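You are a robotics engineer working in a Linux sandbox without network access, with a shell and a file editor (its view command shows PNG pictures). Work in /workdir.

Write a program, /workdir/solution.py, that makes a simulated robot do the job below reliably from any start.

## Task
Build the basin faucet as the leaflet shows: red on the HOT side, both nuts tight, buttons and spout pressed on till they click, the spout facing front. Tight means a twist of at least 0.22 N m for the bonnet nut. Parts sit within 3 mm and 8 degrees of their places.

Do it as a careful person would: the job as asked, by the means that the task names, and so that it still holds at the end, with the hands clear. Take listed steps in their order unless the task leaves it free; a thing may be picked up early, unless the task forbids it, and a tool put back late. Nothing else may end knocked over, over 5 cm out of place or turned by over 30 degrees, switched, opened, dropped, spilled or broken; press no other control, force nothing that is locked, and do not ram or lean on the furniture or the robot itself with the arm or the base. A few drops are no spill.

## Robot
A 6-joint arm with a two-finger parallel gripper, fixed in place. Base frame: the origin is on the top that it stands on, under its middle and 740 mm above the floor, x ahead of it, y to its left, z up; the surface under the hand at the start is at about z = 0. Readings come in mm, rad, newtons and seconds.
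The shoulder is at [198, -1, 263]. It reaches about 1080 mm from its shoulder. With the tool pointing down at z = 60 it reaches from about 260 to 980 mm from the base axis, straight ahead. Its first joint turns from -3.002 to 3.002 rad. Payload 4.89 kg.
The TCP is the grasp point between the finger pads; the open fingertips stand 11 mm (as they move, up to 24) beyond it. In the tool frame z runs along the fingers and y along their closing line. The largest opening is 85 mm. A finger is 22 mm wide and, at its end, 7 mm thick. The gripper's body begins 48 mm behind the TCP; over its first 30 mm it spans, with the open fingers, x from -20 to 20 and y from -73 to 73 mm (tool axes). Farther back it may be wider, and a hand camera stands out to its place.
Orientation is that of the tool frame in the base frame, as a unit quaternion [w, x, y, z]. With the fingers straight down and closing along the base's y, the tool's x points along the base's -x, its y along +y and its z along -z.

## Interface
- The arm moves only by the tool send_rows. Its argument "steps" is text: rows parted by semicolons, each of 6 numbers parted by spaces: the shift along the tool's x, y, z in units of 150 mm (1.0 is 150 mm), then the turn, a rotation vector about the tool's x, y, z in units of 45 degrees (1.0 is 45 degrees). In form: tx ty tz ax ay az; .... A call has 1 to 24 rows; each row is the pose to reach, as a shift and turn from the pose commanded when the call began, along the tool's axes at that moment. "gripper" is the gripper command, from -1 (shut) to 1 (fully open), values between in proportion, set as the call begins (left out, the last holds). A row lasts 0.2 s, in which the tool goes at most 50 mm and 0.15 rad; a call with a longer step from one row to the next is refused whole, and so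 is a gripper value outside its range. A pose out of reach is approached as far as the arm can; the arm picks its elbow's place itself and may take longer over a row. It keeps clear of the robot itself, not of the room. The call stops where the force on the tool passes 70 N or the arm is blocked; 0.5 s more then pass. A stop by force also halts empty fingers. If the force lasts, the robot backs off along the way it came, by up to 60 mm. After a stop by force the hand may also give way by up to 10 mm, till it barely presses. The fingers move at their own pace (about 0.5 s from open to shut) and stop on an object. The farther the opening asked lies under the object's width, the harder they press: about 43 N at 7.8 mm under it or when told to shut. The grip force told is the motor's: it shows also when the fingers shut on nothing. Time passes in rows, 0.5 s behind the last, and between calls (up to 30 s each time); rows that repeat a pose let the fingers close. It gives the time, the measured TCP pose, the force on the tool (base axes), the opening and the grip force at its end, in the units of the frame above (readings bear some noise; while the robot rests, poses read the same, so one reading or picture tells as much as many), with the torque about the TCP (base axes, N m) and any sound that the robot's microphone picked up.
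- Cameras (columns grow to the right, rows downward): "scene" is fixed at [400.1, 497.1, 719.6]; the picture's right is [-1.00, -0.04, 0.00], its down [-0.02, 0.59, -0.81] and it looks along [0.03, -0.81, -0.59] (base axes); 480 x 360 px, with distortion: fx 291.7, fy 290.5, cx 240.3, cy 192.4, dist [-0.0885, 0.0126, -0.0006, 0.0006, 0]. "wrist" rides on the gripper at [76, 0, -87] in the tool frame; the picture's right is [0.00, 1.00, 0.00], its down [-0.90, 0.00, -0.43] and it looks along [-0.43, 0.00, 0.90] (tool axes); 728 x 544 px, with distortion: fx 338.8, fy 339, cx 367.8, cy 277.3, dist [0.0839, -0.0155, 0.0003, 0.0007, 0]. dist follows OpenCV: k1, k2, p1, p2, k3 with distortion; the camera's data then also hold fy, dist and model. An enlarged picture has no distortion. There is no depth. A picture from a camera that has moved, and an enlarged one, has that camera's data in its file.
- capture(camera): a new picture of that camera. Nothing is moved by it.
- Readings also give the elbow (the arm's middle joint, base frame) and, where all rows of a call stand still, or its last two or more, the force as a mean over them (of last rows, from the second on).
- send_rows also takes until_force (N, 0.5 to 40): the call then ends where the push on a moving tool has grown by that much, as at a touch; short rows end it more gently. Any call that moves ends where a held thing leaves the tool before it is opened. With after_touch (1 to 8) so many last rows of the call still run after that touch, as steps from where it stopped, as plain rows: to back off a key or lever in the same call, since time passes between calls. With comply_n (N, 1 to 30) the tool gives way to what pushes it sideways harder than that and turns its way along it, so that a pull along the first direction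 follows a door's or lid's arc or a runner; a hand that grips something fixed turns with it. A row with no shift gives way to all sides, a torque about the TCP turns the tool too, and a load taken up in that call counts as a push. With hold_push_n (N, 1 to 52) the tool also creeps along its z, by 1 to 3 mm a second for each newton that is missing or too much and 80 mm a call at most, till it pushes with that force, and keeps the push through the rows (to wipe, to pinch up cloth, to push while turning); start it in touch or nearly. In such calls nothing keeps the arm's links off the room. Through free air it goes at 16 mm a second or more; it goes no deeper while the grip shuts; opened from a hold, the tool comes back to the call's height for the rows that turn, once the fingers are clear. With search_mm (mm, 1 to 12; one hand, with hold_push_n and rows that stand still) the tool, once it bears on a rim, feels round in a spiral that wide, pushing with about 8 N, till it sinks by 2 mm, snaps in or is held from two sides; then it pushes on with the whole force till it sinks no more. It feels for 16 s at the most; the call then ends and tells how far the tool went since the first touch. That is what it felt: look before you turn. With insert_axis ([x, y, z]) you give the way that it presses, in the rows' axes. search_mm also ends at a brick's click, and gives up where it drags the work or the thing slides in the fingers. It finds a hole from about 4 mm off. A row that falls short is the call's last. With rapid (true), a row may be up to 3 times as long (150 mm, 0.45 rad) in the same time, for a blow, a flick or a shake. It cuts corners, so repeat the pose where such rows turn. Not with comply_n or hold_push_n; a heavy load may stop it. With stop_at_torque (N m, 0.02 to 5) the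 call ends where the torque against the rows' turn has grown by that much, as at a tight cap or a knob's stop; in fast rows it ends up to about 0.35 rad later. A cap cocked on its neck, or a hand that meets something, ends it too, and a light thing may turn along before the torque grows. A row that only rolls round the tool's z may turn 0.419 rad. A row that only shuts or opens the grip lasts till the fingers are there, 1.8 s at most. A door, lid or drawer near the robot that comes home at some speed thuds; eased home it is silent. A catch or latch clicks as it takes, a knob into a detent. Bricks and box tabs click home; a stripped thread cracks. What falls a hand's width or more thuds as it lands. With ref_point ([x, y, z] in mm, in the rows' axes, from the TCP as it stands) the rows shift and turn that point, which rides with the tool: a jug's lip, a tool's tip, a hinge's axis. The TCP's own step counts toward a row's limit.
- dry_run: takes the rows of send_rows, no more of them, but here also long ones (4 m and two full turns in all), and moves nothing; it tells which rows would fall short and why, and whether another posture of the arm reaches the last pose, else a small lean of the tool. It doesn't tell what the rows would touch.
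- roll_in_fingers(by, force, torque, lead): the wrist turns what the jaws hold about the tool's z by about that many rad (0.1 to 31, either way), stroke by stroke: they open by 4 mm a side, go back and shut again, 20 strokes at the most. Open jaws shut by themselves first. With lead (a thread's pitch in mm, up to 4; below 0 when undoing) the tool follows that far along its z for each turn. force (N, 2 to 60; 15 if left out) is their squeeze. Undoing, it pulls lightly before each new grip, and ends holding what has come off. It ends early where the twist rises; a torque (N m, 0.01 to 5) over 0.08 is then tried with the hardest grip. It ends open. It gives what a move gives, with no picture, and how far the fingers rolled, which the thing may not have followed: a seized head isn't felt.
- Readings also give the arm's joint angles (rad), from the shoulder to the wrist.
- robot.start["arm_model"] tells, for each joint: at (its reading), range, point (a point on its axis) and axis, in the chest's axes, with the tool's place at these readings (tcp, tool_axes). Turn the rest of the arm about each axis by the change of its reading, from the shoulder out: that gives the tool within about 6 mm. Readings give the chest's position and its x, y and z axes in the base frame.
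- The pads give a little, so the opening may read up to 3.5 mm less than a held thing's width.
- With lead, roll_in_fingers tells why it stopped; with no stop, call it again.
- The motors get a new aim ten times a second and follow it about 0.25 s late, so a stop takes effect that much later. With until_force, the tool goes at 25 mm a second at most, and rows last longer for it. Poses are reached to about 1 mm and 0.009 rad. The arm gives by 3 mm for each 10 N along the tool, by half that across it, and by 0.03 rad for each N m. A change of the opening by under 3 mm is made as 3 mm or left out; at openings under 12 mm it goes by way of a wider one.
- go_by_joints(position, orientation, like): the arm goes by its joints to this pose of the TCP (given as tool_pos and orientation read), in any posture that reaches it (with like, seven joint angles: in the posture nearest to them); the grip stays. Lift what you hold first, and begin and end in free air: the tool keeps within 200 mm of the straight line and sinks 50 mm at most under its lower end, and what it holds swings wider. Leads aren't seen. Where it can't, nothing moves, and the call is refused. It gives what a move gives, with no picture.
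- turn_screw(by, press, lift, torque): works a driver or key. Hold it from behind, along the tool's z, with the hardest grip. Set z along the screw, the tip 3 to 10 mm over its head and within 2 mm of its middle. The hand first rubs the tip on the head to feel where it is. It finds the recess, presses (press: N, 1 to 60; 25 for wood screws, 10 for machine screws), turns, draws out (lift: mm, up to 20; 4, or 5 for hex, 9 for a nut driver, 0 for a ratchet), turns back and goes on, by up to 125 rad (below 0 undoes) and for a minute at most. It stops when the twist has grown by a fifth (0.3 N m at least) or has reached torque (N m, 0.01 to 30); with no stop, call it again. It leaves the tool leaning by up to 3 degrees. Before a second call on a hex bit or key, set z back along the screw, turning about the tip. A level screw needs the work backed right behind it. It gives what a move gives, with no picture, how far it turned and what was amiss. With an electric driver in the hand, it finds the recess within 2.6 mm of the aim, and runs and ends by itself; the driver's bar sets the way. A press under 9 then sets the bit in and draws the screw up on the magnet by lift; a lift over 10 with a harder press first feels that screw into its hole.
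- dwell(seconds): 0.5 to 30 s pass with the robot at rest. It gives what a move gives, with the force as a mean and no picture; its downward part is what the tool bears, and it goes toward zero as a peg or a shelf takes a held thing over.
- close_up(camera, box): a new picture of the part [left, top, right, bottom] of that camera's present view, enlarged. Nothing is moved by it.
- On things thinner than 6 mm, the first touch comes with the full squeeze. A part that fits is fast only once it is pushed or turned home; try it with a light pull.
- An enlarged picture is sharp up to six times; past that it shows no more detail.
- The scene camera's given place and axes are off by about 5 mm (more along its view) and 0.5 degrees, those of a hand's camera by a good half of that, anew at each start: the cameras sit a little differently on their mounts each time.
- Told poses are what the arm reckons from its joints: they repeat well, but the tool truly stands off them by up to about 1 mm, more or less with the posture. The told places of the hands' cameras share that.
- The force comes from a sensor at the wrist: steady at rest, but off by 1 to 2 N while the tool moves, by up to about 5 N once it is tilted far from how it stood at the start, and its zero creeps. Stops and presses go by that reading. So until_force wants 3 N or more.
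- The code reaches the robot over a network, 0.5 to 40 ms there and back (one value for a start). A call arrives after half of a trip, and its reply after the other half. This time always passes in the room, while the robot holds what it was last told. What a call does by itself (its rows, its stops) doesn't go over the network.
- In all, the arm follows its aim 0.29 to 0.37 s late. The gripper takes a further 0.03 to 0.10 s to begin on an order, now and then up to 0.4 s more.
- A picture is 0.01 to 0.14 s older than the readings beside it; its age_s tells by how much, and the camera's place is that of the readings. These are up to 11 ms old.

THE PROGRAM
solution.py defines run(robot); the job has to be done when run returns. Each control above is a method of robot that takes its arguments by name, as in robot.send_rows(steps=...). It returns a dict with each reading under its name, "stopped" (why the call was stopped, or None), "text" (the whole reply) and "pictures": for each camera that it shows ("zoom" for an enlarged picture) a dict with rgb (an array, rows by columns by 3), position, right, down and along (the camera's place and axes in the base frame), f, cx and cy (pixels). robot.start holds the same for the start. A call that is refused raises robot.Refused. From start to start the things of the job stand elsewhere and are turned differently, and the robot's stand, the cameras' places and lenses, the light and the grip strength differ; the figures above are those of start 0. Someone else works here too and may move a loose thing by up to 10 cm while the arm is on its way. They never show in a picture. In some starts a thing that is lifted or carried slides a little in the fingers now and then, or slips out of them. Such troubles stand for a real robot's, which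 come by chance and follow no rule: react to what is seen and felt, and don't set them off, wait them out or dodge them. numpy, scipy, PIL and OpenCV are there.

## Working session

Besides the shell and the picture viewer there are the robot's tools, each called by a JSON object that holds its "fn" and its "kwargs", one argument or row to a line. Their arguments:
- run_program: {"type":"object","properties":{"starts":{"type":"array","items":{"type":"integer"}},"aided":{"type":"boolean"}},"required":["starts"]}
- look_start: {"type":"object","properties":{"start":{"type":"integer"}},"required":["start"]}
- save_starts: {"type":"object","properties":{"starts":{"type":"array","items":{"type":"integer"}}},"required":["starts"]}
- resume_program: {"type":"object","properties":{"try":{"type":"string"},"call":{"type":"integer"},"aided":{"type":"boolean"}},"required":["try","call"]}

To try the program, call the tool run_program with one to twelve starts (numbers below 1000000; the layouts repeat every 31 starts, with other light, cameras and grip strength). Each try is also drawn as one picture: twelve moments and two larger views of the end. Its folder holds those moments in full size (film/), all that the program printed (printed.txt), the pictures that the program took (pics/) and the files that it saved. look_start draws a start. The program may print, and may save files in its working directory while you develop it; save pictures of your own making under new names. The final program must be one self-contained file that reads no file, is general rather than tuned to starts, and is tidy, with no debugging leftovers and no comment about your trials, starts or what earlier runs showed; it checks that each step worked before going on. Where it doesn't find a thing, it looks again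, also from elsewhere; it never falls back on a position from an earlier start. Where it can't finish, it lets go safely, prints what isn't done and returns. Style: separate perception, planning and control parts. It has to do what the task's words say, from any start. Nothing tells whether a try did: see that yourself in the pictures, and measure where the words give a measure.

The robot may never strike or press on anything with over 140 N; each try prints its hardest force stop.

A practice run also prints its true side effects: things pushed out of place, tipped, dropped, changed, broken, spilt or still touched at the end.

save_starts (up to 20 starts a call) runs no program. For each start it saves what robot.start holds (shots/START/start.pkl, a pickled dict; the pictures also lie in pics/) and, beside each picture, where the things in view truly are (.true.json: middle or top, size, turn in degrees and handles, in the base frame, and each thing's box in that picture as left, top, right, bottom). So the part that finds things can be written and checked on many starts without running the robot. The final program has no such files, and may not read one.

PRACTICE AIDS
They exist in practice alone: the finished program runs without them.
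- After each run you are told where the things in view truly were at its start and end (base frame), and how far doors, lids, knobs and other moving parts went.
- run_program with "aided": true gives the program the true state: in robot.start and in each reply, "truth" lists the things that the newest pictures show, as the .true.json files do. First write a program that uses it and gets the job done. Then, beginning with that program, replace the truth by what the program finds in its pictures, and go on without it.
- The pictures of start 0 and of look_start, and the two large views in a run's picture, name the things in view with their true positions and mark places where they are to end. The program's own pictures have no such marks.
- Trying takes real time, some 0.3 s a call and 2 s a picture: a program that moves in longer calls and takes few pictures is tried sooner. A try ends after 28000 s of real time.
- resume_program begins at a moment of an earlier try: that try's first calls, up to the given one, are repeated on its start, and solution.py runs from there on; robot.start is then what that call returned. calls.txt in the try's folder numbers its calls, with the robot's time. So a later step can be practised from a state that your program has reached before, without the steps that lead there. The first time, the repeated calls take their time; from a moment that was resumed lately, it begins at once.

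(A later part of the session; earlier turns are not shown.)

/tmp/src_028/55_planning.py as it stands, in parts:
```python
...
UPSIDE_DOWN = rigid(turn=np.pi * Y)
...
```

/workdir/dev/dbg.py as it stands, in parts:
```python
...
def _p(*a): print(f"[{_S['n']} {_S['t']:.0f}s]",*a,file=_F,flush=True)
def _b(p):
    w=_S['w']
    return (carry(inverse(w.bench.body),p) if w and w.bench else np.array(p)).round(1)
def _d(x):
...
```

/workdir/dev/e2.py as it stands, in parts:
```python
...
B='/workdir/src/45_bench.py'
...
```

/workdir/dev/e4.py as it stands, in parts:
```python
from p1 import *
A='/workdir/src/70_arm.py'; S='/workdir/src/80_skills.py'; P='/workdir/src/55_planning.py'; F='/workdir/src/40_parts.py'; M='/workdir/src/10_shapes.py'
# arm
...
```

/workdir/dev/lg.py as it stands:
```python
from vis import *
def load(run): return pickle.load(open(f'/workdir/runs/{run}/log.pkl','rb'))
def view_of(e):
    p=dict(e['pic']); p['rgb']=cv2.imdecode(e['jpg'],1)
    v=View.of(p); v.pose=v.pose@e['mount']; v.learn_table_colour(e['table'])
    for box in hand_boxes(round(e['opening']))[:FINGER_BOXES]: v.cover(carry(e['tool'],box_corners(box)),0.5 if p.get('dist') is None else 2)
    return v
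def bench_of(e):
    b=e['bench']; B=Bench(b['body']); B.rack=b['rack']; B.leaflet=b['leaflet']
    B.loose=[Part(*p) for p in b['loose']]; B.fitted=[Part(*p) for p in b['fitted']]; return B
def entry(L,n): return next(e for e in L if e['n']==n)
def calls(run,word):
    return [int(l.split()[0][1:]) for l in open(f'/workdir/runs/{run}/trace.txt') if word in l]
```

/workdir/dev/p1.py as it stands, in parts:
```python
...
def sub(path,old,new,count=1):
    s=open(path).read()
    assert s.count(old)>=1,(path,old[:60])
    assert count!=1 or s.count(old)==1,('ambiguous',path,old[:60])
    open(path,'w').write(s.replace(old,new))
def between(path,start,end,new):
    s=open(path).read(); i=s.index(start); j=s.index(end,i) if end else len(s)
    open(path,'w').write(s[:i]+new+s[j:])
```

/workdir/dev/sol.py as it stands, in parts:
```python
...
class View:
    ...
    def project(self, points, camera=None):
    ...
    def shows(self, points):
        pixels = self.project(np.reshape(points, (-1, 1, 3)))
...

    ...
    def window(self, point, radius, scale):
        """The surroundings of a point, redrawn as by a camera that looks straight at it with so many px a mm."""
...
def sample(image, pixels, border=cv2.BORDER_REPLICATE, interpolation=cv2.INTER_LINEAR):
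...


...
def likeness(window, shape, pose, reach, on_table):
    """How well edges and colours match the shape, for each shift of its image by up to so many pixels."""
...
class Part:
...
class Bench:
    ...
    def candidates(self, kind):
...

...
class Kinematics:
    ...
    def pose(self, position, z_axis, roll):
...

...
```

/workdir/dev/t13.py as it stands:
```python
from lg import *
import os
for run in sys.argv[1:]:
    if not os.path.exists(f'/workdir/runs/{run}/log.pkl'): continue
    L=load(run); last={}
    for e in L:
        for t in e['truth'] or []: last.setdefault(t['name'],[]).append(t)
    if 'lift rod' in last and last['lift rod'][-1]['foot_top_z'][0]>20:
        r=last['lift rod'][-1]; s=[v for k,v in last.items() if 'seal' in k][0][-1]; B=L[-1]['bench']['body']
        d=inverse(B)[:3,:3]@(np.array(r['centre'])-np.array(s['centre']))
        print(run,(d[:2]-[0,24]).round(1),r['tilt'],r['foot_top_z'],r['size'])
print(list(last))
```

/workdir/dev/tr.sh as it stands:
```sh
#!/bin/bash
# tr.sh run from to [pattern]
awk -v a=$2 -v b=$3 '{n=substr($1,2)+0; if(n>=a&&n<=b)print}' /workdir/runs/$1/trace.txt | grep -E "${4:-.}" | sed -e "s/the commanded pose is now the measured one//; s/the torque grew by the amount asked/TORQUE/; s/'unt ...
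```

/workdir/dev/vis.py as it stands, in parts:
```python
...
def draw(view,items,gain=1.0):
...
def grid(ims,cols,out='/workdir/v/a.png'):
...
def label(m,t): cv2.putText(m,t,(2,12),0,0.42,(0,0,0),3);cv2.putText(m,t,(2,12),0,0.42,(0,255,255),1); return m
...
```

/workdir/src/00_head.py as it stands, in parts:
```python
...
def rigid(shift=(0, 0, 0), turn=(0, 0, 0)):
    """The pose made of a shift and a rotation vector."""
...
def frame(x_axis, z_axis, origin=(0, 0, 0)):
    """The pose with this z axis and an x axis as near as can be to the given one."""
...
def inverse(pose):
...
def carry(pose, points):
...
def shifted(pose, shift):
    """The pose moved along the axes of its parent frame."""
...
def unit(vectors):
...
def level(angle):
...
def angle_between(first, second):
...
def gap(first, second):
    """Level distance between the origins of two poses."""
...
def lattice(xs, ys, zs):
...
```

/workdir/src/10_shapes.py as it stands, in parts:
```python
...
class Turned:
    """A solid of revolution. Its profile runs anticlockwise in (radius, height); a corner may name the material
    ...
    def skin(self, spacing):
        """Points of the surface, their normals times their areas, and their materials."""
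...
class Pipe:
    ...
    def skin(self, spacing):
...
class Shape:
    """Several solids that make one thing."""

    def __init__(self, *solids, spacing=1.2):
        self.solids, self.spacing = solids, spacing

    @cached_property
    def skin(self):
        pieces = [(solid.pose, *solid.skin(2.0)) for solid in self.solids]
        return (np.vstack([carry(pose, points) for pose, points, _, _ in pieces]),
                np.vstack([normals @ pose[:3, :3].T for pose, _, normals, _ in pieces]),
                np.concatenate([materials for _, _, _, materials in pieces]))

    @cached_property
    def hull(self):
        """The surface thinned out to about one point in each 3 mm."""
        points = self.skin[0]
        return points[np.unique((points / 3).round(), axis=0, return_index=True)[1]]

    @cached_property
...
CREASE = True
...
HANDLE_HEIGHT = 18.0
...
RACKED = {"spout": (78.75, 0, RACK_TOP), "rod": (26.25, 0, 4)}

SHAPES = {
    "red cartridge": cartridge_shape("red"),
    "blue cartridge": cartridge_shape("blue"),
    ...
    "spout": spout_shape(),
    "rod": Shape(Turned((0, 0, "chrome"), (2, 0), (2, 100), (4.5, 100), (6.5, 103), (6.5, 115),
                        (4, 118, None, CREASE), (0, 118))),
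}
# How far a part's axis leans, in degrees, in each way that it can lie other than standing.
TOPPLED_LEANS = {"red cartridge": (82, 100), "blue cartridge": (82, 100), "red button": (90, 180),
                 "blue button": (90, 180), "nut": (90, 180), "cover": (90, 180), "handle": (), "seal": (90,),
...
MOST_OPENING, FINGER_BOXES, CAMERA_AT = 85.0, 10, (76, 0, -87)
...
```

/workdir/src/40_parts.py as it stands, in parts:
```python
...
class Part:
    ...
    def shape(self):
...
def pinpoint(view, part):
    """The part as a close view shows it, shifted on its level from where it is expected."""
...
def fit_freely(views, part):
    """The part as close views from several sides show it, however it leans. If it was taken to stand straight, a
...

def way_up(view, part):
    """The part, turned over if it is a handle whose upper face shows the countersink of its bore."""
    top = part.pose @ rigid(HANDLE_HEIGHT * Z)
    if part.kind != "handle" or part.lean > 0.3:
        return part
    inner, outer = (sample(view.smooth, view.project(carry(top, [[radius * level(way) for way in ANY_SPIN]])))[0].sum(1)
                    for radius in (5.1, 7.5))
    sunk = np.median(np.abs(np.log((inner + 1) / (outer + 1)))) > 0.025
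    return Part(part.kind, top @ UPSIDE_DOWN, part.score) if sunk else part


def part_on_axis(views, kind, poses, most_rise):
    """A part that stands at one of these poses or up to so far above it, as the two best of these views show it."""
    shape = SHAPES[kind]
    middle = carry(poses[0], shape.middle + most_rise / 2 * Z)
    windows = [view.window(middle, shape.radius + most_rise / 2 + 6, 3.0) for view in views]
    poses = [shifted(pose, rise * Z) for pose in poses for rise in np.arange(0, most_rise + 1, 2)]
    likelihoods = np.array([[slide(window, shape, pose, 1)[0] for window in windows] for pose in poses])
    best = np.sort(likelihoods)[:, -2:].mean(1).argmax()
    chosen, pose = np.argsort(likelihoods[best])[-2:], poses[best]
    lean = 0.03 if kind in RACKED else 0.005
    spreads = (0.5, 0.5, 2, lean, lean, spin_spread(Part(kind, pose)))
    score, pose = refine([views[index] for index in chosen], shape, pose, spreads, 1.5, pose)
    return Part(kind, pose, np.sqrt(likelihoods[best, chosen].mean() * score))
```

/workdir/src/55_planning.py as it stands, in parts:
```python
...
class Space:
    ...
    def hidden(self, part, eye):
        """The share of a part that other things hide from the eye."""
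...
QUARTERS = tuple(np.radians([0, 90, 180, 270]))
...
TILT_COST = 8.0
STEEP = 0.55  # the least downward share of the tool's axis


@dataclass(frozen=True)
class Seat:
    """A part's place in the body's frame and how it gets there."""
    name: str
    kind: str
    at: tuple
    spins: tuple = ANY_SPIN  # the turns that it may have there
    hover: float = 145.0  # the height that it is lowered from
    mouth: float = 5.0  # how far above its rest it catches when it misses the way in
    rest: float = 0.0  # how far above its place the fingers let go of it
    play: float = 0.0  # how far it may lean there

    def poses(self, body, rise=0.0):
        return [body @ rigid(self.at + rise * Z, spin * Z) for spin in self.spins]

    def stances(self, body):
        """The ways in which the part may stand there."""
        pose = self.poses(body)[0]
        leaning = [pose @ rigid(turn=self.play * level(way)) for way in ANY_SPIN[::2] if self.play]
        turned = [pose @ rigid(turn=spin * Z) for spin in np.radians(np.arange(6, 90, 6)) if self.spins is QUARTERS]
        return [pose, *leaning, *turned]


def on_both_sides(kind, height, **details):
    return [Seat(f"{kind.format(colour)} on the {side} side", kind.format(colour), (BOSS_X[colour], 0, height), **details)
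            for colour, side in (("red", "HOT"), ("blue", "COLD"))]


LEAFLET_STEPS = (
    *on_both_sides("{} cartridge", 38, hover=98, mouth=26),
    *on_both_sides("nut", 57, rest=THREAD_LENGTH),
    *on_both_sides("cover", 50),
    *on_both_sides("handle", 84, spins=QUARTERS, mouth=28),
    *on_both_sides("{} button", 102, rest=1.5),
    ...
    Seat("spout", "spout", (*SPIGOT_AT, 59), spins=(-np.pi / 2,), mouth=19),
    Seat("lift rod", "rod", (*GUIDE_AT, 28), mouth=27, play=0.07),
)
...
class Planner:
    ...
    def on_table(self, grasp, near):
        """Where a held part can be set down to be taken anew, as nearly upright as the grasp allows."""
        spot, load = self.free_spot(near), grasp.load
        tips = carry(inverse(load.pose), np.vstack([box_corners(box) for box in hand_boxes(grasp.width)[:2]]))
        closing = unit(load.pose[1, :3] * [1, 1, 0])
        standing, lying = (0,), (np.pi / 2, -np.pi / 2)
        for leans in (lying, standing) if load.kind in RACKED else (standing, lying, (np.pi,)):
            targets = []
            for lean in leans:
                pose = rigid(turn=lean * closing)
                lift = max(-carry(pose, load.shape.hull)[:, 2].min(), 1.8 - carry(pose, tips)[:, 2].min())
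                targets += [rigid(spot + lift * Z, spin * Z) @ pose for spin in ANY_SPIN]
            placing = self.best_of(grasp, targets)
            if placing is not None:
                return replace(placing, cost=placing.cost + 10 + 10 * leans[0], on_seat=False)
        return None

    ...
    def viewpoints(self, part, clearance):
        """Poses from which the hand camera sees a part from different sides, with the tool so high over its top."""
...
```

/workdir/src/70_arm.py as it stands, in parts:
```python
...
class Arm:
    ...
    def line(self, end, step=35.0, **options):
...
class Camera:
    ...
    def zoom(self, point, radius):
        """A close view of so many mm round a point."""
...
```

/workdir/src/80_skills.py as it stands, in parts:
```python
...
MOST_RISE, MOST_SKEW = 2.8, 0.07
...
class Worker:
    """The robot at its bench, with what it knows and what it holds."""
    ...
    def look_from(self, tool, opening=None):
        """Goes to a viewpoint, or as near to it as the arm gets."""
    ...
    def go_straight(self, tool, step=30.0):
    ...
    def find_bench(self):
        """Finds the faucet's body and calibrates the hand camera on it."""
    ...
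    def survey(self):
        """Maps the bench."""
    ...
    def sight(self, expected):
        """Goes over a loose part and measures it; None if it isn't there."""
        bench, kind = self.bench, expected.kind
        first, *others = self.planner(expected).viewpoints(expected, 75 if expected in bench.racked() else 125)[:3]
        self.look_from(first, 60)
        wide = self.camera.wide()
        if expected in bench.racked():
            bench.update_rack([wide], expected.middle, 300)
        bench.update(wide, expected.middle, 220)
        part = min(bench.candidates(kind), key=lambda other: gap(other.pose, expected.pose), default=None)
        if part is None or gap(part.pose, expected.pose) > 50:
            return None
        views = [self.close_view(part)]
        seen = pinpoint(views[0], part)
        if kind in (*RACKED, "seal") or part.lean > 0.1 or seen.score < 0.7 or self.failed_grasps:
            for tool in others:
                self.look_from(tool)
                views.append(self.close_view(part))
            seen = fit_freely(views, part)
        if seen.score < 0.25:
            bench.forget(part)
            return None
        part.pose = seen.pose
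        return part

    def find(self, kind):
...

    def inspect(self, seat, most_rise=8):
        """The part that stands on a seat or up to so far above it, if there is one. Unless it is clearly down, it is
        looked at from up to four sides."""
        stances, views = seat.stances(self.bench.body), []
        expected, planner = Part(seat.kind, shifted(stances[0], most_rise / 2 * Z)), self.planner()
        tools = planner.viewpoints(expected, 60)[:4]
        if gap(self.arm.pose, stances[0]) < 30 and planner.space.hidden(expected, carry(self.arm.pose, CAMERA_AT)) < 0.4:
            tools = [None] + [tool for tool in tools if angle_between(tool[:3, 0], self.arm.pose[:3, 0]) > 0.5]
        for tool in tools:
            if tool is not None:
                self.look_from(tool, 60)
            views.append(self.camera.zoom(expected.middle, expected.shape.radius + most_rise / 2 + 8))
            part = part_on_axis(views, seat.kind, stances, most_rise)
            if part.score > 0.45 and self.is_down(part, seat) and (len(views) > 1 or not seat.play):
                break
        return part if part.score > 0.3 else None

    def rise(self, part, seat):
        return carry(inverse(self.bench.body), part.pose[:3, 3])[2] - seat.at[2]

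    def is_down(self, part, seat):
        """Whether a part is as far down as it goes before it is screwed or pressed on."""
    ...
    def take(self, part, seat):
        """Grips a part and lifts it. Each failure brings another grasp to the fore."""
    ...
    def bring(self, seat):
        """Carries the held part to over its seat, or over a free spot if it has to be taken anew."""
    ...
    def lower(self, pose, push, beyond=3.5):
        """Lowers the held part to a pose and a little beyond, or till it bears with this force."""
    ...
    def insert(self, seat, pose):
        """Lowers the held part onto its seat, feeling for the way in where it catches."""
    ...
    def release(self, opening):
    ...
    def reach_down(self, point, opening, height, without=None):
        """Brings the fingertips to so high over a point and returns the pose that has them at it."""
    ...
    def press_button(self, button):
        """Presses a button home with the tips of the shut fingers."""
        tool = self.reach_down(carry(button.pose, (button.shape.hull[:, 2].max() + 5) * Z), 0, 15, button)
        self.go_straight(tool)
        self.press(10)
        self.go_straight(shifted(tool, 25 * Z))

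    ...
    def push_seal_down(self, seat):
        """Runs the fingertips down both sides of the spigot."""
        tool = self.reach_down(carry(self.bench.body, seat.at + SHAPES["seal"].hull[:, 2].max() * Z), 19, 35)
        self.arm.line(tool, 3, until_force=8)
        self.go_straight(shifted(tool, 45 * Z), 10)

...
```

```bash
cd /workdir/dev; sed -i "s/    L=load(run); last={}/    L=load(run); last={}\n    if not L or not isinstance(L[0],dict): continue/" t13.py; python t13.py $(ls ../runs | grep -E '^0(1[5-8]|28)')
```

```text
017_start10 [-3.  0.] 4 [28.0, 146.0] [13.0, 13.0, 118.0]
017_start18 [2.2 3.6] 4 [27.0, 146.0] [13.0, 13.0, 118.0]
017_start7 [-3. -1.] 4 [28.0, 146.0] [13.0, 13.0, 118.0]
018_start2 [1. 3.] 4 [28.0, 146.0] [13.0, 13.0, 118.0]
018_start27 [2.1 2.2] 4 [27.0, 146.0] [13.0, 13.0, 118.0]
018_start4 [-3.1  3. ] 5 [27.0, 146.0] [13.0, 13.0, 118.0]
028_start25 [2.1 3.6] 4 [28.0, 146.0] [13.0, 13.0, 118.0]
028_start28 [-2.2  3.6] 5 [28.0, 146.0] [13.0, 13.0, 118.0]
['valve cartridge', 'trim cover', 'cross handle', 'spout seal', 'lift rod', 'bonnet nut', 'index button', 'swan spout', 'leaflet', 'valve rack']
```

```bash
cd /workdir; ls start0 start0/pics pics | head -30; cat runs/028_start28/printed.txt | tail -20; ls shots | head -3; ls shots/0/* | head
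```

```text
pics:

start0:
pics

start0/pics:
000_scene.json
000_scene.png
000_wrist.json
000_wrist.png
The faucet is built.
0
1
10
shots/0/start.pkl

shots/0/pics:
000_scene.json
000_scene.png
000_scene.true.json
000_wrist.json
000_wrist.png
000_wrist.true.json
```

View /workdir/start0/pics/000_scene.png

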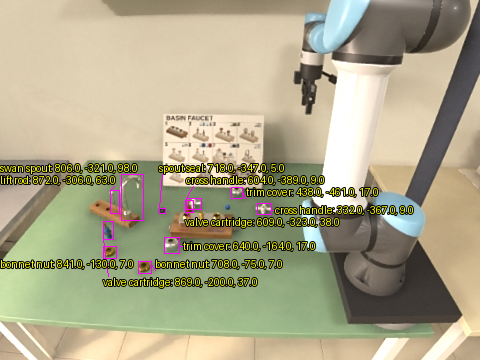

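```bash
cd /workdir/dev; W=200 ./tr.sh 028_start25 484 492 'pinpoint|fit_|rack'; cat > t14.py <<'E'
from lg import *
ims=[]
for run,ns in (('028_start25',(486,488,490,492,508,510)),):
  L=load(run)
  for n in ns:
    try: e=entry(L,n)
    except StopIteration: continue
    v=view_of(e); B=bench_of(e)
    p=B.candidates('rod')[0] if B.candidates('rod') else Part('rod',B.body@rigid((-1,19.3,28),(-0.015,-0.01,0)))
    w=v.window(carry(p.pose,108*Z),20,11)
    ims.append(label(draw(w,[]),str(n))); 
    ims.append(draw(w,[(p.shape,p.pose)]))
grid(ims,4)
E
python t14.py
```

```text
[484 903s] part_on_rack -> rod@[-281.5 95.5 3.9] lean2.4 q0.62 
[485 903s] pinpoint -> rod@[-281.4 95.5 3.9] lean2.4 q0.58 
[489 910s] fit_freely -> rod@[-281.3 96.1 4.5] lean2.1 q0.57 
[492 913s] pinpoint -> rod@[-281.3 96.4 4.5] lean2.0 q0.64 
```

View /workdir/v/a.png

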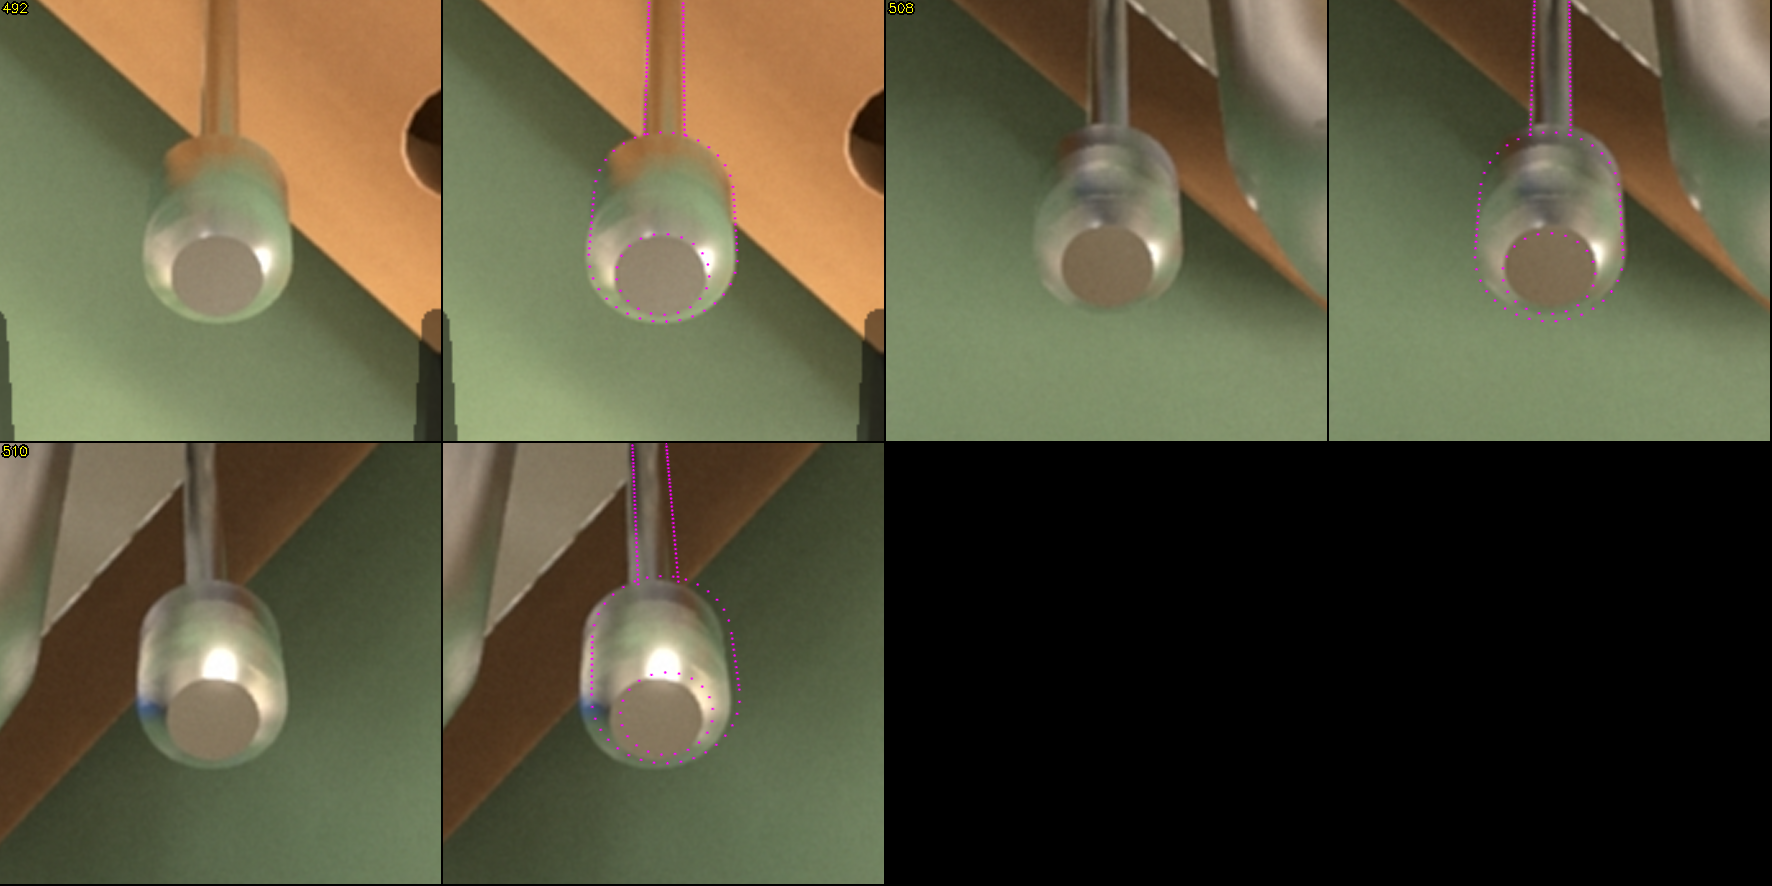

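```bash
cd /workdir/dev; cat > e5.py <<'E'
from p1 import *
A='/workdir/src/70_arm.py'; S='/workdir/src/80_skills.py'; P='/workdir/src/55_planning.py'; F='/workdir/src/40_parts.py'; M='/workdir/src/10_shapes.py'
between(M,'''    "rod": Shape(Turned((0, 0, "chrome"), (2, 0)''',"}\n# How far",'''    "rod": Shape(Turned((0, 0, "chrome"), (2, 0), (2, 100), *KNOB_PROFILE)),
''')
sub(M,"SHAPES = {\n",'''KNOB_PROFILE = ((4.5, 100), (5.8, 102), (6.5, 112), (6.5, 115), (4, 118, None, CREASE), (0, 118))
KNOB = Shape(Turned((0, 100, "chrome"), *KNOB_PROFILE), spacing=0.7)

SHAPES = {
''')
between(F,"def way_up","def part_on_axis",'''def way_up(view, part):
    """The part; a handle that lies flat is upside down if its upper face shows the countersink of its bore."""
    if part.kind != "handle" or 0.3 < part.lean < 2.8:
        return part
    ways = sorted((part.pose, part.pose @ rigid(HANDLE_HEIGHT * Z) @ UPSIDE_DOWN), key=lambda pose: pose[2, 3])
    rings = [[carry(ways[1], radius * level(angle)) for angle in np.arange(0, 6.2, 0.2)] for radius in (5.1, 7.5)]
    inner, outer = np.log(sample(view.smooth, view.project(rings)).sum(2) + 1)
    return Part(part.kind, ways[int(np.median(np.abs(inner - outer)) > 0.055)], part.score)


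''')
sub(F,'''    lean = 0.03 if kind in RACKED else 0.005
''','''    lean = 0.03 if kind == "spout" else 0.005
''')
open(F,'a').write('''def rod_in_guide(views, pose, most_rise):
    """The rod that leans in its guide at this pose or up to so far above it, going by where its knob is seen."""
    middle, aside, votes = carry(pose, KNOB.middle), np.arange(-10, 10.1, 0.5), []
    places = (middle + lattice(aside, aside, np.arange(-1, most_rise, 0.5))).reshape(len(aside), -1, 3)
    for view in views:
        window = view.window(middle, 48, 3.0)
        scores = likeness(window, KNOB, pose, 100, False).astype(np.float32)
        votes.append(sample(scores, window.project(places) - window.project(middle) + 100).ravel())
    votes = np.sort(votes, 0)[-max(2, len(views) - 1):].mean(0)
    knob = places.reshape(-1, 3)[votes.argmax()]
    axis = unit(knob - carry(pose, 14 * Z))
    return Part("rod", frame(X, axis, knob - KNOB.middle[2] * axis), float(votes.max()))


''')
E
python e5.py; ./mk.sh; cat > t15.py <<'E'
from lg import *
import os
for run in sys.argv[1:]:
    if not os.path.exists(f'/workdir/runs/{run}/log.pkl'): continue
    L=load(run)
    if not L or not isinstance(L[0],dict): continue
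    vs=[]; absent=[]
    for e in L:
        if not e['bench'] or e.get('load') or e['pic'].get('dist') is not None: continue
        B=e['bench']['body']; pose=LEAFLET_STEPS[-1].poses(B)[0]
        if gap(e['tool'],pose)>40 or not any(k=='spout' or k=='seal' for k,_ in e['bench']['fitted']): continue
        t=[x for x in e['truth'] or [] if x['name']=='lift rod' and np.hypot(*(np.array(x['centre'])-pose[:3,3])[:2])<10]
        v=view_of(e)
        if not v.shows(carry(pose,KNOB.middle)[None])[0]: continue
        if not t:
            absent.append(v); p=rod_in_guide(absent[-3:],pose,30); print(run,e['n'],'absent',len(absent),f'{p.score:.2f}'); continue
        vs.append(v); t0=time.time(); p=rod_in_guide(vs[-3:],pose,30)
        print(run,e['n'],len(vs),f'{p.score:.2f}',carry(inverse(B),p.pose[:3,3]).round(1),carry(inverse(B),p.middle).round(1),f'{np.degrees(p.lean):.1f}','truth',carry(inverse(B),t[0]['centre']).round(1),t[0]['tilt'],f'{time.time()-t0:.1f}s')
E
python t15.py $(ls ../runs | grep -E '^0(1[78]|28)')
```

```text
017_start10 397 absent 1 0.31
017_start10 423 1 0.45 [ 0.3 17.8 37.3] [-3.6 20.1 96.1] 4.4 truth [-2.8 17.3 87. ] 4 0.1s
017_start18 510 absent 1 0.37
017_start18 534 1 0.48 [ 0.  18.5 35.9] [-0.4 13.3 94.7] 5.2 truth [ 3.  20.4 87. ] 4 0.1s
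017_start7 418 absent 1 0.36
017_start7 442 1 0.47 [-0.1 18.4 36.3] [ 0.5 14.1 95.1] 4.2 truth [-3.6 17.2 87. ] 4 0.1s
018_start2 515 absent 1 0.37
018_start2 540 1 0.51 [-0.7 17.9 53.2] [ -4.1  17.1 112.1] 3.4 truth [ 0.5 20.5 87. ] 4 0.1s
018_start2 542 2 0.46 [-0.2 17.  28.3] [ 0.7 21.3 87.1] 4.3 truth [ 0.5 20.5 87. ] 4 0.2s
018_start26 595 absent 1 0.33
018_start26 619 1 0.53 [-0.2 17.7 27.5] [ 0.5 18.9 86.5] 1.3 truth [-0.4 19.3 87.1] 1 0.1s
018_start26 621 2 0.48 [-0.2 17.7 27.5] [ 0.5 18.9 86.5] 1.3 truth [-0.4 19.3 87.1] 1 0.2s
018_start26 624 3 0.49 [-0.2 17.7 27.5] [ 0.5 18.9 86.5] 1.3 truth [-0.4 19.3 87.1] 1 0.2s
018_start26 641 4 0.45 [-0.2 17.7 27.5] [ 0.5 18.9 86.5] 1.3 truth [-2.3 15.3 87.1] 4 0.2s
018_start26 643 5 0.42 [ 0.3 18.9 29.3] [-1.  14.9 88.1] 4.1 truth [-2.3 15.3 87.1] 4 0.2s
018_start26 646 6 0.42 [ 0.3 18.9 29.3] [-1.  14.9 88.1] 4.1 truth [-2.3 15.3 87.1] 4 0.2s
018_start26 665 absent 2 0.30
018_start26 667 absent 3 0.30
018_start26 669 absent 4 0.24
018_start26 671 absent 5 0.21
018_start27 391 absent 1 0.35
018_start27 416 1 0.48 [-0.  18.7 48.7] [ -0.   25.2 107.3] 6.3 truth [ 1.8 20.  87. ] 4 0.1s
018_start4 420 absent 1 0.33
018_start4 444 1 0.40 [ 0.2 18.  39.9] [-5.1 19.  98.7] 5.2 truth [-3.6 20.7 87. ] 5 0.1s
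028_start25 482 absent 1 0.36
028_start25 506 1 0.50 [ 0.  17.9 40.8] [-0.8 22.6 99.6] 4.5 truth [-1.6 19.1 87. ] 1 0.1s
028_start25 508 2 0.50 [ 0.2 17.7 28.5] [-0.7 19.  87.5] 1.5 truth [-1.6 19.1 87. ] 1 0.1s
028_start25 510 3 0.57 [ 0.2 17.7 29.1] [-0.8 19.2 88. ] 1.8 truth [-1.6 19.1 87. ] 1 0.2s
028_start25 512 4 0.63 [ 0.2 17.8 30.5] [-1.  19.  89.5] 1.7 truth [-1.6 19.1 87. ] 1 0.2s
028_start25 514 5 0.63 [ 0.2 17.8 30.5] [-1.  19.  89.5] 1.7 truth [-1.6 19.1 87. ] 1 0.2s
028_start25 517 6 0.59 [ 0.2 17.7 30.1] [-0.9 19.2 89. ] 1.7 truth [-1.6 19.1 87. ] 1 0.2s
028_start25 520 7 0.54 [ 0.2 17.7 29.1] [-0.8 19.2 88. ] 1.8 truth [-1.6 19.1 87. ] 1 0.2s
028_start25 523 8 0.54 [ 0.2 17.7 29.1] [-0.8 19.2 88. ] 1.8 truth [-1.6 19.1 87. ] 1 0.2s
028_start25 542 9 0.49 [ 0.2 17.7 29.1] [-0.8 19.2 88. ] 1.8 truth [ 1.2 20.5 87. ] 4 0.2s
028_start25 544 10 0.42 [-0.7 17.1 27.8] [ 2.2 20.8 86.7] 4.5 truth [ 1.2 20.5 87. ] 4 0.2s
028_start28 380 absent 1 0.36
028_start28 404 1 0.53 [ 0.1 17.9 37.6] [-1.1 19.8 96.5] 2.2 truth [-2.2 21.1 87.1] 5 0.1s
028_start28 407 2 0.52 [ 0.7 17.1 29.4] [-2.6 21.2 88.2] 5.0 truth [-2.2 21.1 87.1] 5 0.1s
```

```bash
cd /workdir/dev; cat > e6.py <<'E'
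from p1 import *
A='/workdir/src/70_arm.py'; S='/workdir/src/80_skills.py'; P='/workdir/src/55_planning.py'; F='/workdir/src/40_parts.py'; M='/workdir/src/10_shapes.py'
between(S,"    def inspect","    def rise(",'''    def views_of_seat(self, seat, most_rise):
        """Close views of a seat and of so much above it from one side after another, first from where the hand is."""
        pose, planner = seat.poses(self.bench.body, most_rise / 2)[0], self.planner()
        expected, here = Part(seat.kind, pose), self.arm.pose
        tools = planner.viewpoints(expected, 60)[:4]
        if gap(here, pose) < 30 and planner.space.hidden(expected, carry(here, CAMERA_AT)) < 0.4:
            tools = [None] + [tool for tool in tools if angle_between(tool[:3, 0], here[:3, 0]) > 0.5]
        for tool in tools:
            if tool is not None:
                self.look_from(tool, 60)
            yield self.camera.zoom(expected.middle, expected.shape.radius + most_rise / 2 + 8)

    def inspect(self, seat, most_rise=8):
        """The part that stands on a seat or up to so far above it, if there is one. Unless it is clearly down, it is
        looked at from more sides, and the slender rod is felt for."""
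        stances, views = seat.stances(self.bench.body), []
        for view in self.views_of_seat(seat, most_rise):
            views.append(view)
            part = (rod_in_guide(views, stances[0], most_rise) if seat.kind == "rod"
                    else part_on_axis(views, seat.kind, stances, most_rise))
            if part.score > 0.45 and self.is_down(part, seat) and (len(views) > 2 or seat.kind != "rod"):
                return part
        if seat.kind == "rod":
            return self.feel_for(part, seat)
        return part if part.score > 0.3 else None

    def feel_for(self, part, seat):
        """The part at the height at which the shut fingertips meet its top, if they do."""
        part = Part(part.kind, shifted(part.pose, -self.rise(part, seat) * Z))
        tool = self.reach_down(carry(part.pose, part.shape.top * Z), 0, 35)
        self.arm.line(shifted(tool, -5 * Z), 2.5, until_force=5)
        rise = self.arm.pose[2, 3] - tool[2, 3]
        self.go_straight(shifted(tool, 45 * Z), 10)
        return Part(part.kind, shifted(part.pose, rise * Z)) if rise > -MOST_RISE else None

''')
sub(M,'''    @cached_property
    def radius(self):''','''    @cached_property
    def top(self):
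        return self.skin[0][:, 2].max()

    @cached_property
    def radius(self):''')
sub(S,"button.shape.hull[:, 2].max()","button.shape.top")
sub(S,'SHAPES["seal"].hull[:, 2].max()','SHAPES["seal"].top')
sub(P,"    play: float = 0.0  # how far it may lean there\n","")
sub(P,", play=0.07","")
between(P,"        leaning = [pose @","\n\ndef on_both",'''        return [pose @ rigid(turn=spin * Z) for spin in np.radians(np.arange(0, 90 if self.spins is QUARTERS else 1, 6))]
''')
sub(S,"        seen = pinpoint(views[0], part)\n        if kind in","        seen = way_up(views[0], pinpoint(views[0], part))\n        if kind in")
sub(S,"seen = fit_freely(views, part)","seen = fit_freely(views, seen if kind == \"handle\" else part)")
between(P,"        standing, lying = (0,)","            targets = []",'''        for lean in RESTING_LEANS.get(load.kind, (0, np.pi / 2, np.pi)):
''')
sub(P,"for lean in leans:\n                pose = rigid(turn=lean * closing)","for way in {lean, -lean}:\n                pose = rigid(turn=way * closing)")
sub(P,"10 * leans[0]","10 * lean")
sub(P,"STEEP = 0.55  # the least downward share of the tool's axis\n",'''STEEP = 0.55  # the least downward share of the tool's axis
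# The leans in which parts are set down, the best first. A handle that is let go of on its edge tips onto its foot.
RESTING_LEANS = {"spout": (np.pi / 2, 0), "rod": (np.pi / 2, 0), "handle": (0, 1.15, 1.33, np.pi)}
''')
E
python e6.py; cat > x_rod.py <<'E'

def _truth(w,name):
    r=w.arm.robot.capture(camera='wrist')
    t=[x for x in r['truth'] if x['name']==name]
    return (_b(t[0]['centre']),t[0]['tilt'],t[0]['foot_top_z']) if t else None
def _run(robot):
    w=Worker(robot); w.find_bench(); w.survey(); seat=LEAFLET_STEPS[-1]; part=None; arm=w.arm
    for ax,d in ((1,0),(1,2.5),(1,-2.5),(0,2.5),(0,-2.5),(1,3.5),(1,-3.5),(1,2),(0,0)):
        w.take(part or w.find('rod'),seat); pl=w.bring(seat)
        w.lower(pl.pose,5,-3)
        if d: w.go_straight(shifted(arm.aim,d*unit(arm.aim[:3,ax]*[1,1,0])))
        w.insert(seat,pl.pose); w.release(pl.opening)
        out=[_truth(w,'lift rod')]
        for k in range(3): robot.dwell(seconds=20); out.append(_truth(w,'lift rod'))
        _p('RES',ax,d,out)
        part=w.inspect(seat)
    _p('RES',_d(w.feel_for(part,seat)),_truth(w,'lift rod'))
E
cd ..; dev/mk.sh dev/dbg.py dev/x_rod.py
```

```text
(no output)
```

{"fn": "run_program", "kwargs": {
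  "starts": [7],
  "aided": true
}}

```text
start 7: the program ran to its end; ended at 926 s after 293 calls; force stops 0; side effects: none; picture: runs/029_start7/film.png
truly, at the start (base frame, mm): valve cartridge middle [813.0, -169.0, 37.0], turned -164.0 degrees; trim cover middle [518.0, -86.0, 17.0], turned 45.0 degrees; cross handle middle [253.0, -316.0, 9.0], turned -171.0 degrees; valve cartridge middle [835.0, -439.0, 37.0], turned -3.0 degrees; trim cover middle [343.0, -266.0, 17.0], turned 129.0 degrees; cross handle middle [278.0, -141.0, 9.0], turned -83.0 degrees; spout seal middle [881.0, 14.0, 5.0], turned 174.0 degrees; lift rod middle [725.0, -292.0, 63.0], turned 156.0 degrees; bonnet nut middle [689.0, -26.0, 7.0], turned -7.0 degrees; index button middle [420.0, -276.0, 8.0], turned 106.0 degrees; bonnet nut middle [731.0, -109.0, 7.0], turned -131.0 degrees; index button middle [478.0, -250.0, 8.0], turned -161.0 degrees; swan spout middle [659.0, -308.0, 98.0], turned -24.0 degrees; valve rack middle [749.0, -302.0, 22.0], turned 156.0 degrees; leaflet middle [526.0, -504.0, 133.0], turned 179.0 degrees
truly, at the end (base frame, mm): valve cartridge middle [813.0, -169.0, 37.0], turned -164.0 degrees; trim cover middle [518.0, -86.0, 17.0], turned 45.0 degrees; cross handle middle [253.0, -316.0, 9.0], turned -171.0 degrees; valve cartridge middle [835.0, -439.0, 37.0], turned -3.0 degrees; trim cover middle [343.0, -266.0, 17.0], turned 129.0 degrees; cross handle middle [278.0, -141.0, 9.0], turned -83.0 degrees; lift rod middle [552.0, -176.0, 87.0], turned 150.0 degrees; bonnet nut middle [689.0, -26.0, 7.0], turned -7.0 degrees; index button middle [420.0, -276.0, 8.0], turned 106.0 degrees; bonnet nut middle [731.0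, -109.0, 7.0], turned -131.0 degrees; index button middle [478.0, -250.0, 8.0], turned -161.0 degrees; swan spout middle [659.0, -308.0, 98.0], turned -24.0 degrees; valve rack middle [749.0, -302.0, 22.0], turned 156.0 degrees; leaflet middle [526.0, -504.0, 133.0], turned 179.0 degrees
```

```bash
cd /workdir; W=330 dev/tr.sh 029_start7 0 999 'RES|inspect|SETB|Error' | sed 's/array//g'
```

```text
[53 160s] RES 1 0 [(([-3.7, 21.2, 87. ]), 5, [27.0, 146.0]), (([-3.7, 21.2, 87. ]), 5, [27.0, 146.0]), (([-3.7, 21.2, 87. ]), 5, [27.0, 146.0]), (([-3.7, 21.2, 87. ]), 5, [27.0, 146.0])]
[58 167s] inspect lift rod -> rod@[ 0.8 17.2 30. ] lean5.4 q0.51 
[82 254s] RES 1 2.5 [(([-3.7, 17.2, 87. ]), 4, [27.0, 146.0]), (([-3.7, 17.2, 87. ]), 4, [27.0, 146.0]), (([-3.7, 17.2, 87. ]), 4, [27.0, 146.0]), (([-3.7, 17.2, 87. ]), 4, [27.0, 146.0])]
[87 263s] inspect lift rod -> rod@[ 0.9 18.4 29.3] lean4.3 q0.56 
[111 348s] RES 1 -2.5 [(([-2.7, 16.2, 87. ]), 4, [28.0, 146.0]), (([-2.7, 16.2, 87. ]), 4, [28.0, 146.0]), (([-2.7, 16.2, 87. ]), 4, [28.0, 146.0]), (([-2.7, 16.2, 87. ]), 4, [28.0, 146.0])]
[116 357s] inspect lift rod -> rod@[ 0.6 18.6 29.8] lean4.0 q0.53 
[140 443s] RES 0 2.5 [(([-2.7, 16.2, 87. ]), 4, [28.0, 146.0]), (([-2.7, 16.2, 87. ]), 4, [28.0, 146.0]), (([-2.7, 16.2, 87. ]), 4, [28.0, 146.0]), (([-2.7, 16.2, 87. ]), 4, [28.0, 146.0])]
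[145 450s] inspect lift rod -> rod@[ 0.6 18.7 29.3] lean4.3 q0.52 
[169 536s] RES 0 -2.5 [(([-2.7, 21.2, 87. ]), 5, [27.0, 146.0]), (([-2.7, 21.2, 87. ]), 5, [27.0, 146.0]), (([-2.7, 21.2, 87. ]), 5, [27.0, 146.0]), (([-2.7, 21.2, 87. ]), 5, [27.0, 146.0])]
[174 544s] inspect lift rod -> rod@[ 0.6 17.2 29.9] lean4.6 q0.53 
[198 630s] RES 1 3.5 [(([ 0.3, 17.2, 87. ]), 1, [28.0, 146.0]), (([ 0.3, 17.2, 87. ]), 1, [28.0, 146.0]), (([ 0.3, 17.2, 87. ]), 1, [28.0, 146.0]), (([ 0.3, 17.2, 87. ]), 1, [28.0, 146.0])]
[203 639s] inspect lift rod -> rod@[-0.3 18.2 29.6] lean1.8 q0.59 
[227 724s] RES 1 -3.5 [(([-2.7, 18.2, 87. ]), 2, [28.0, 146.0]), (([-2.7, 18.2, 87. ]), 2, [28.0, 146.0]), (([-2.7, 18.2, 87. ]), 2, [28.0, 146.0]), (([-2.7, 18.2, 87. ]), 2, [28.0, 146.0])]
[232 731s] inspect lift rod -> rod@[ 0.4 18.1 29.6] lean1.9 q0.59 
[256 816s] RES 1 2 [(([ 0.3, 21.2, 87. ]), 4, [28.0, 146.0]), (([ 0.3, 21.2, 87. ]), 4, [28.0, 146.0]), (([ 0.3, 21.2, 87. ]), 4, [28.0, 146.0]), (([ 0.3, 21.2, 87. ]), 4, [28.0, 146.0])]
[261 825s] inspect lift rod -> rod@[-0.4 17.1 29.3] lean4.5 q0.56 
[284 910s] RES 0 0 [(([-1.7, 16.2, 87. ]), 4, [28.0, 146.0]), (([-1.7, 16.2, 87. ]), 4, [28.0, 146.0]), (([-1.7, 16.2, 87. ]), 4, [28.0, 146.0]), (([-1.7, 16.2, 87. ]), 4, [28.0, 146.0])]
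[289 919s] inspect lift rod -> rod@[ 0.3 18.9 28.8] lean4.2 q0.51 
[293 926s] RES rod@[ 0.3 18.9 27.7] lean4.2 q1.00 (([-2.7, 16.2, 87. ]), 4, [28.0, 146.0])
```

```bash
cd /workdir/dev; cat > t16.py <<'E'
from lg import *
import sol
L=load('029_start7'); groups=[]
for n in (58,87,116,145,174,203,232,261,289):
    es=[entry(L,k) for k in (n-4,n-2,n)]; groups.append(([view_of(e) for e in es],es[0]['bench']['body']))
L=load('028_start25'); es=[entry(L,k) for k in (506,508,510)]; groups.append(([view_of(e) for e in es],es[0]['bench']['body']))
es=[entry(L,k) for k in (514,517,520)]; groups.append(([view_of(e) for e in es],es[0]['bench']['body']))
def ev(prof):
    sol.KNOB=Shape(Turned((0,100,'chrome'),*prof),spacing=0.7); r=[]
    for vs,B in groups:
        p=rod_in_guide(vs,LEAFLET_STEPS[-1].poses(B)[0],8); r.append((p.score,carry(inverse(B),p.pose[:3,3])[2]))
    r=np.array(r); print([c[:2] for c in prof],r.mean(0).round(3),r[:,1].std().round(2),r[:,0].min().round(2))
for prof in (((4.5,100),(5.8,102),(6.5,112),(6.5,115),(4,118,None,True),(0,118)),
  ((4.5,100),(5.8,102),(6.5,112),(6.5,114),(4,118,None,True),(0,118)),
  ((4.5,100),(5.8,102),(6.5,112),(6.5,113),(5.8,116),(3.9,118,None,True),(0,118)),
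  ((4,100),(5.5,101.5),(6.5,112),(5.8,116),(3.9,118,None,True),(0,118)),
  ((4,100),(6,102),(6.5,112),(5.8,116),(3.9,118,None,True),(0,118)),
  ((4,100),(6,103),(6.5,112),(5.8,116),(3.9,118,None,True),(0,118)),
  ((4,100),(6,104),(6.5,114),(5.8,116),(3.9,118,None,True),(0,118)),
  ((4,100),(6.5,104),(6.5,114),(3.9,118,None,True),(0,118)),
  ((4,100),(5.5,103),(6.5,114),(3.9,118,None,True),(0,118)),
  ): ev(prof)
E
python t16.py
```

```text
[(4.5, 100), (5.8, 102), (6.5, 112), (6.5, 115), (4, 118), (0, 118)] [ 0.546 29.414] 0.35 0.51
[(4.5, 100), (5.8, 102), (6.5, 112), (6.5, 114), (4, 118), (0, 118)] [ 0.555 29.781] 0.72 0.52
[(4.5, 100), (5.8, 102), (6.5, 112), (6.5, 113), (5.8, 116), (3.9, 118), (0, 118)] [ 0.535 29.679] 0.54 0.5
[(4, 100), (5.5, 101.5), (6.5, 112), (5.8, 116), (3.9, 118), (0, 118)] [ 0.527 29.647] 0.57 0.49
[(4, 100), (6, 102), (6.5, 112), (5.8, 116), (3.9, 118), (0, 118)] [ 0.54  29.681] 0.57 0.51
[(4, 100), (6, 103), (6.5, 112), (5.8, 116), (3.9, 118), (0, 118)] [ 0.532 29.548] 0.45 0.5
[(4, 100), (6, 104), (6.5, 114), (5.8, 116), (3.9, 118), (0, 118)] [ 0.537 29.829] 0.5 0.5
[(4, 100), (6.5, 104), (6.5, 114), (3.9, 118), (0, 118)] [ 0.551 29.781] 0.6 0.5
[(4, 100), (5.5, 103), (6.5, 114), (3.9, 118), (0, 118)] [ 0.544 29.926] 0.42 0.5
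```

```bash
cd /workdir; for f in runs/*/trace.txt; do grep -n "left the tool" $f | while IFS=: read ln rest; do echo "$f"; sed -n "$((ln-7)),$((ln))p" $f | grep -E "send|fit_in" | tail -3 | sed 's/   */ /g' | cut -c1-170; done; done | head -60
```

```text
runs/018_start26/trace.txt
[657 1041s] send 2 [ -2.2 29.8 267.2] j6 0.642 F [0.5, -13.9, 13.6] Mz 0.03 w 4.1 g 33.5 
[658 1042s] send 2 [ 0. 21.9 267.4] j6 0.648 F [1.5, -14.4, 14.2] Mz 0.06 w 4.1 g 33.9 
[659 1045s] send 24 {'until_force': 5} [ 0.8 15.1 207.9] j6 0.648 F [0.6, 0.4, 1.5] Mz 0.07 w 0.0 g 27.8 heard: thud | stopped in row 14: the held thing left the tool; th
runs/018_start3/trace.txt
[253 398s] send 1 {'gripper': -1.0} [302.7 -74.7 26.7] j6 -2.934 F [0.0, -0.6, 0.1] Mz -0.01 w 44.8 g 40.4 
[254 398s] fit_in_hand -> cover@[302.6 -77.1 0.8] lean0.5 q0.57 
[256 402s] send 13 [358.4 109.2 83.4] j6 -2.819 F [0.5, -0.5, 0.0] Mz 0.0 w 0.0 g 31.3 stopped in row 8: the held thing left the tool; the commanded pose is now the measu
runs/018_start3/trace.txt
[253 398s] send 1 {'gripper': -1.0} [302.7 -74.7 26.7] j6 -2.934 F [0.0, -0.6, 0.1] Mz -0.01 w 44.8 g 40.4 
[254 398s] fit_in_hand -> cover@[302.6 -77.1 0.8] lean0.5 q0.57 
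[256 402s] send 13 [358.4 109.2 83.4] j6 -2.819 F [0.5, -0.5, 0.0] Mz 0.0 w 0.0 g 31.3 stopped in row 8: the held thing left the tool; the commanded pose is now the measu
runs/024_start7/trace.txt
[136 216s] send 2 [ -1.1 -5.5 105.9] j6 1.269 F [1.1, -0.7, -0.2] Mz 0.0 w 23.7 g 0.7 
[139 228s] send 1 [-1.1 -5.2 97.9] j6 1.272 F [-0.2, 0.1, 6.3] Mz -0.01 w 25.3 g 7.0 
[141 230s] send 7 [ -1. -5.4 114.4] j6 1.274 F [0.6, 0.0, 0.0] Mz 0.0 w 22.4 g 0.1 stopped in row 4: the held thing left the tool; the commanded pose is now the measured 
runs/024_start7/trace.txt
[136 216s] send 2 [ -1.1 -5.5 105.9] j6 1.269 F [1.1, -0.7, -0.2] Mz 0.0 w 23.7 g 0.7 
[139 228s] send 1 [-1.1 -5.2 97.9] j6 1.272 F [-0.2, 0.1, 6.3] Mz -0.01 w 25.3 g 7.0 
[141 230s] send 7 [ -1. -5.4 114.4] j6 1.274 F [0.6, 0.0, 0.0] Mz 0.0 w 22.4 g 0.1 stopped in row 4: the held thing left the tool; the commanded pose is now the measured 
runs/024_start7/trace.txt
runs/025_start7/trace.txt
[52 108s] send 1 {'gripper': -0.34} [-0.8 -7.2 99.9] j6 1.525 F [0.5, 0.0, 0.1] Mz 0.0 w 28.5 g 0.1 
[53 109s] send 1 {'gripper': -0.53} [ -0.7 -7.1 100.8] j6 1.525 F [-0.9, 0.5, 3.5] Mz 0.03 w 22.1 g 6.8 
[54 111s] send 10 [ -0.5 -7.3 109. ] j6 1.532 F [0.8, 0.5, -0.2] Mz -0.01 w 19.5 g 0.1 stopped in row 5: the held thing left the tool; the commanded pose is now the measu
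runs/026_start27/trace.txt
[99 150s] fit_in_hand -> seal@[-0.3 -5. 94.1] lean0.1 q0.96 
[100 151s] send 2 [ 1. -6.2 104.5] j6 -1.162 F [0.1, -0.5, 0.0] Mz 0.01 w 24.4 g 3.6 
[101 152s] send 4 [ 0.3 -6. 97.1] j6 -1.161 F [-0.7, 0.1, 0.8] Mz 0.02 w 24.0 g 3.6 stopped in row 4: the held thing left the tool; the commanded pose is now the measured
runs/028_start25/trace.txt
[192 359s] send 1 {'gripper': -1.0} [-189.2 -171.3 27.2] j6 -2.347 F [0.0, -0.4, 0.5] Mz 0.04 w 35.7 g 36.4 
[193 359s] fit_in_hand -> nut@[-188.2 -173. 0.3] lean0.1 q0.85 
[195 363s] send 24 [-189.3 -171. 188.9] j6 -2.349 F [0.9, -0.2, -0.6] Mz 0.0 w 0.0 g 26.4 stopped in row 5: the held thing left the tool; the commanded pose is now the me
runs/028_start25/trace.txt
[192 359s] send 1 {'gripper': -1.0} [-189.2 -171.3 27.2] j6 -2.347 F [0.0, -0.4, 0.5] Mz 0.04 w 35.7 g 36.4 
[193 359s] fit_in_hand -> nut@[-188.2 -173. 0.3] lean0.1 q0.85 
[195 363s] send 24 [-189.3 -171. 188.9] j6 -2.349 F [0.9, -0.2, -0.6] Mz 0.0 w 0.0 g 26.4 stopped in row 5: the held thing left the tool; the commanded pose is now the me
runs/028_start25/trace.txt
[325 615s] send 1 {'gripper': -1.0} [185.7 93. 27.2] j6 -0.408 F [0.0, 0.5, 0.9] Mz 0.01 w 36.8 g 36.9 
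[326 615s] fit_in_hand -> handle@[186.1 90.2 -0.4] lean0.1 q0.45 
[328 619s] send 16 [ 69.3 80.2 197.7] j6 -0.298 F [-0.3, 0.7, 0.1] Mz 0.01 w 0.0 g 27.7 heard: thud | stopped in row 10: the held thing left the tool; the commanded pose 
runs/028_start25/trace.txt
[325 615s] send 1 {'gripper': -1.0} [185.7 93. 27.2] j6 -0.408 F [0.0, 0.5, 0.9] Mz 0.01 w 36.8 g 36.9 
[326 615s] fit_in_hand -> handle@[186.1 90.2 -0.4] lean0.1 q0.45 
[328 619s] send 16 [ 69.3 80.2 197.7] j6 -0.298 F [-0.3, 0.7, 0.1] Mz 0.01 w 0.0 g 27.7 heard: thud | stopped in row 10: the held thing left the tool; the commanded pose 
```

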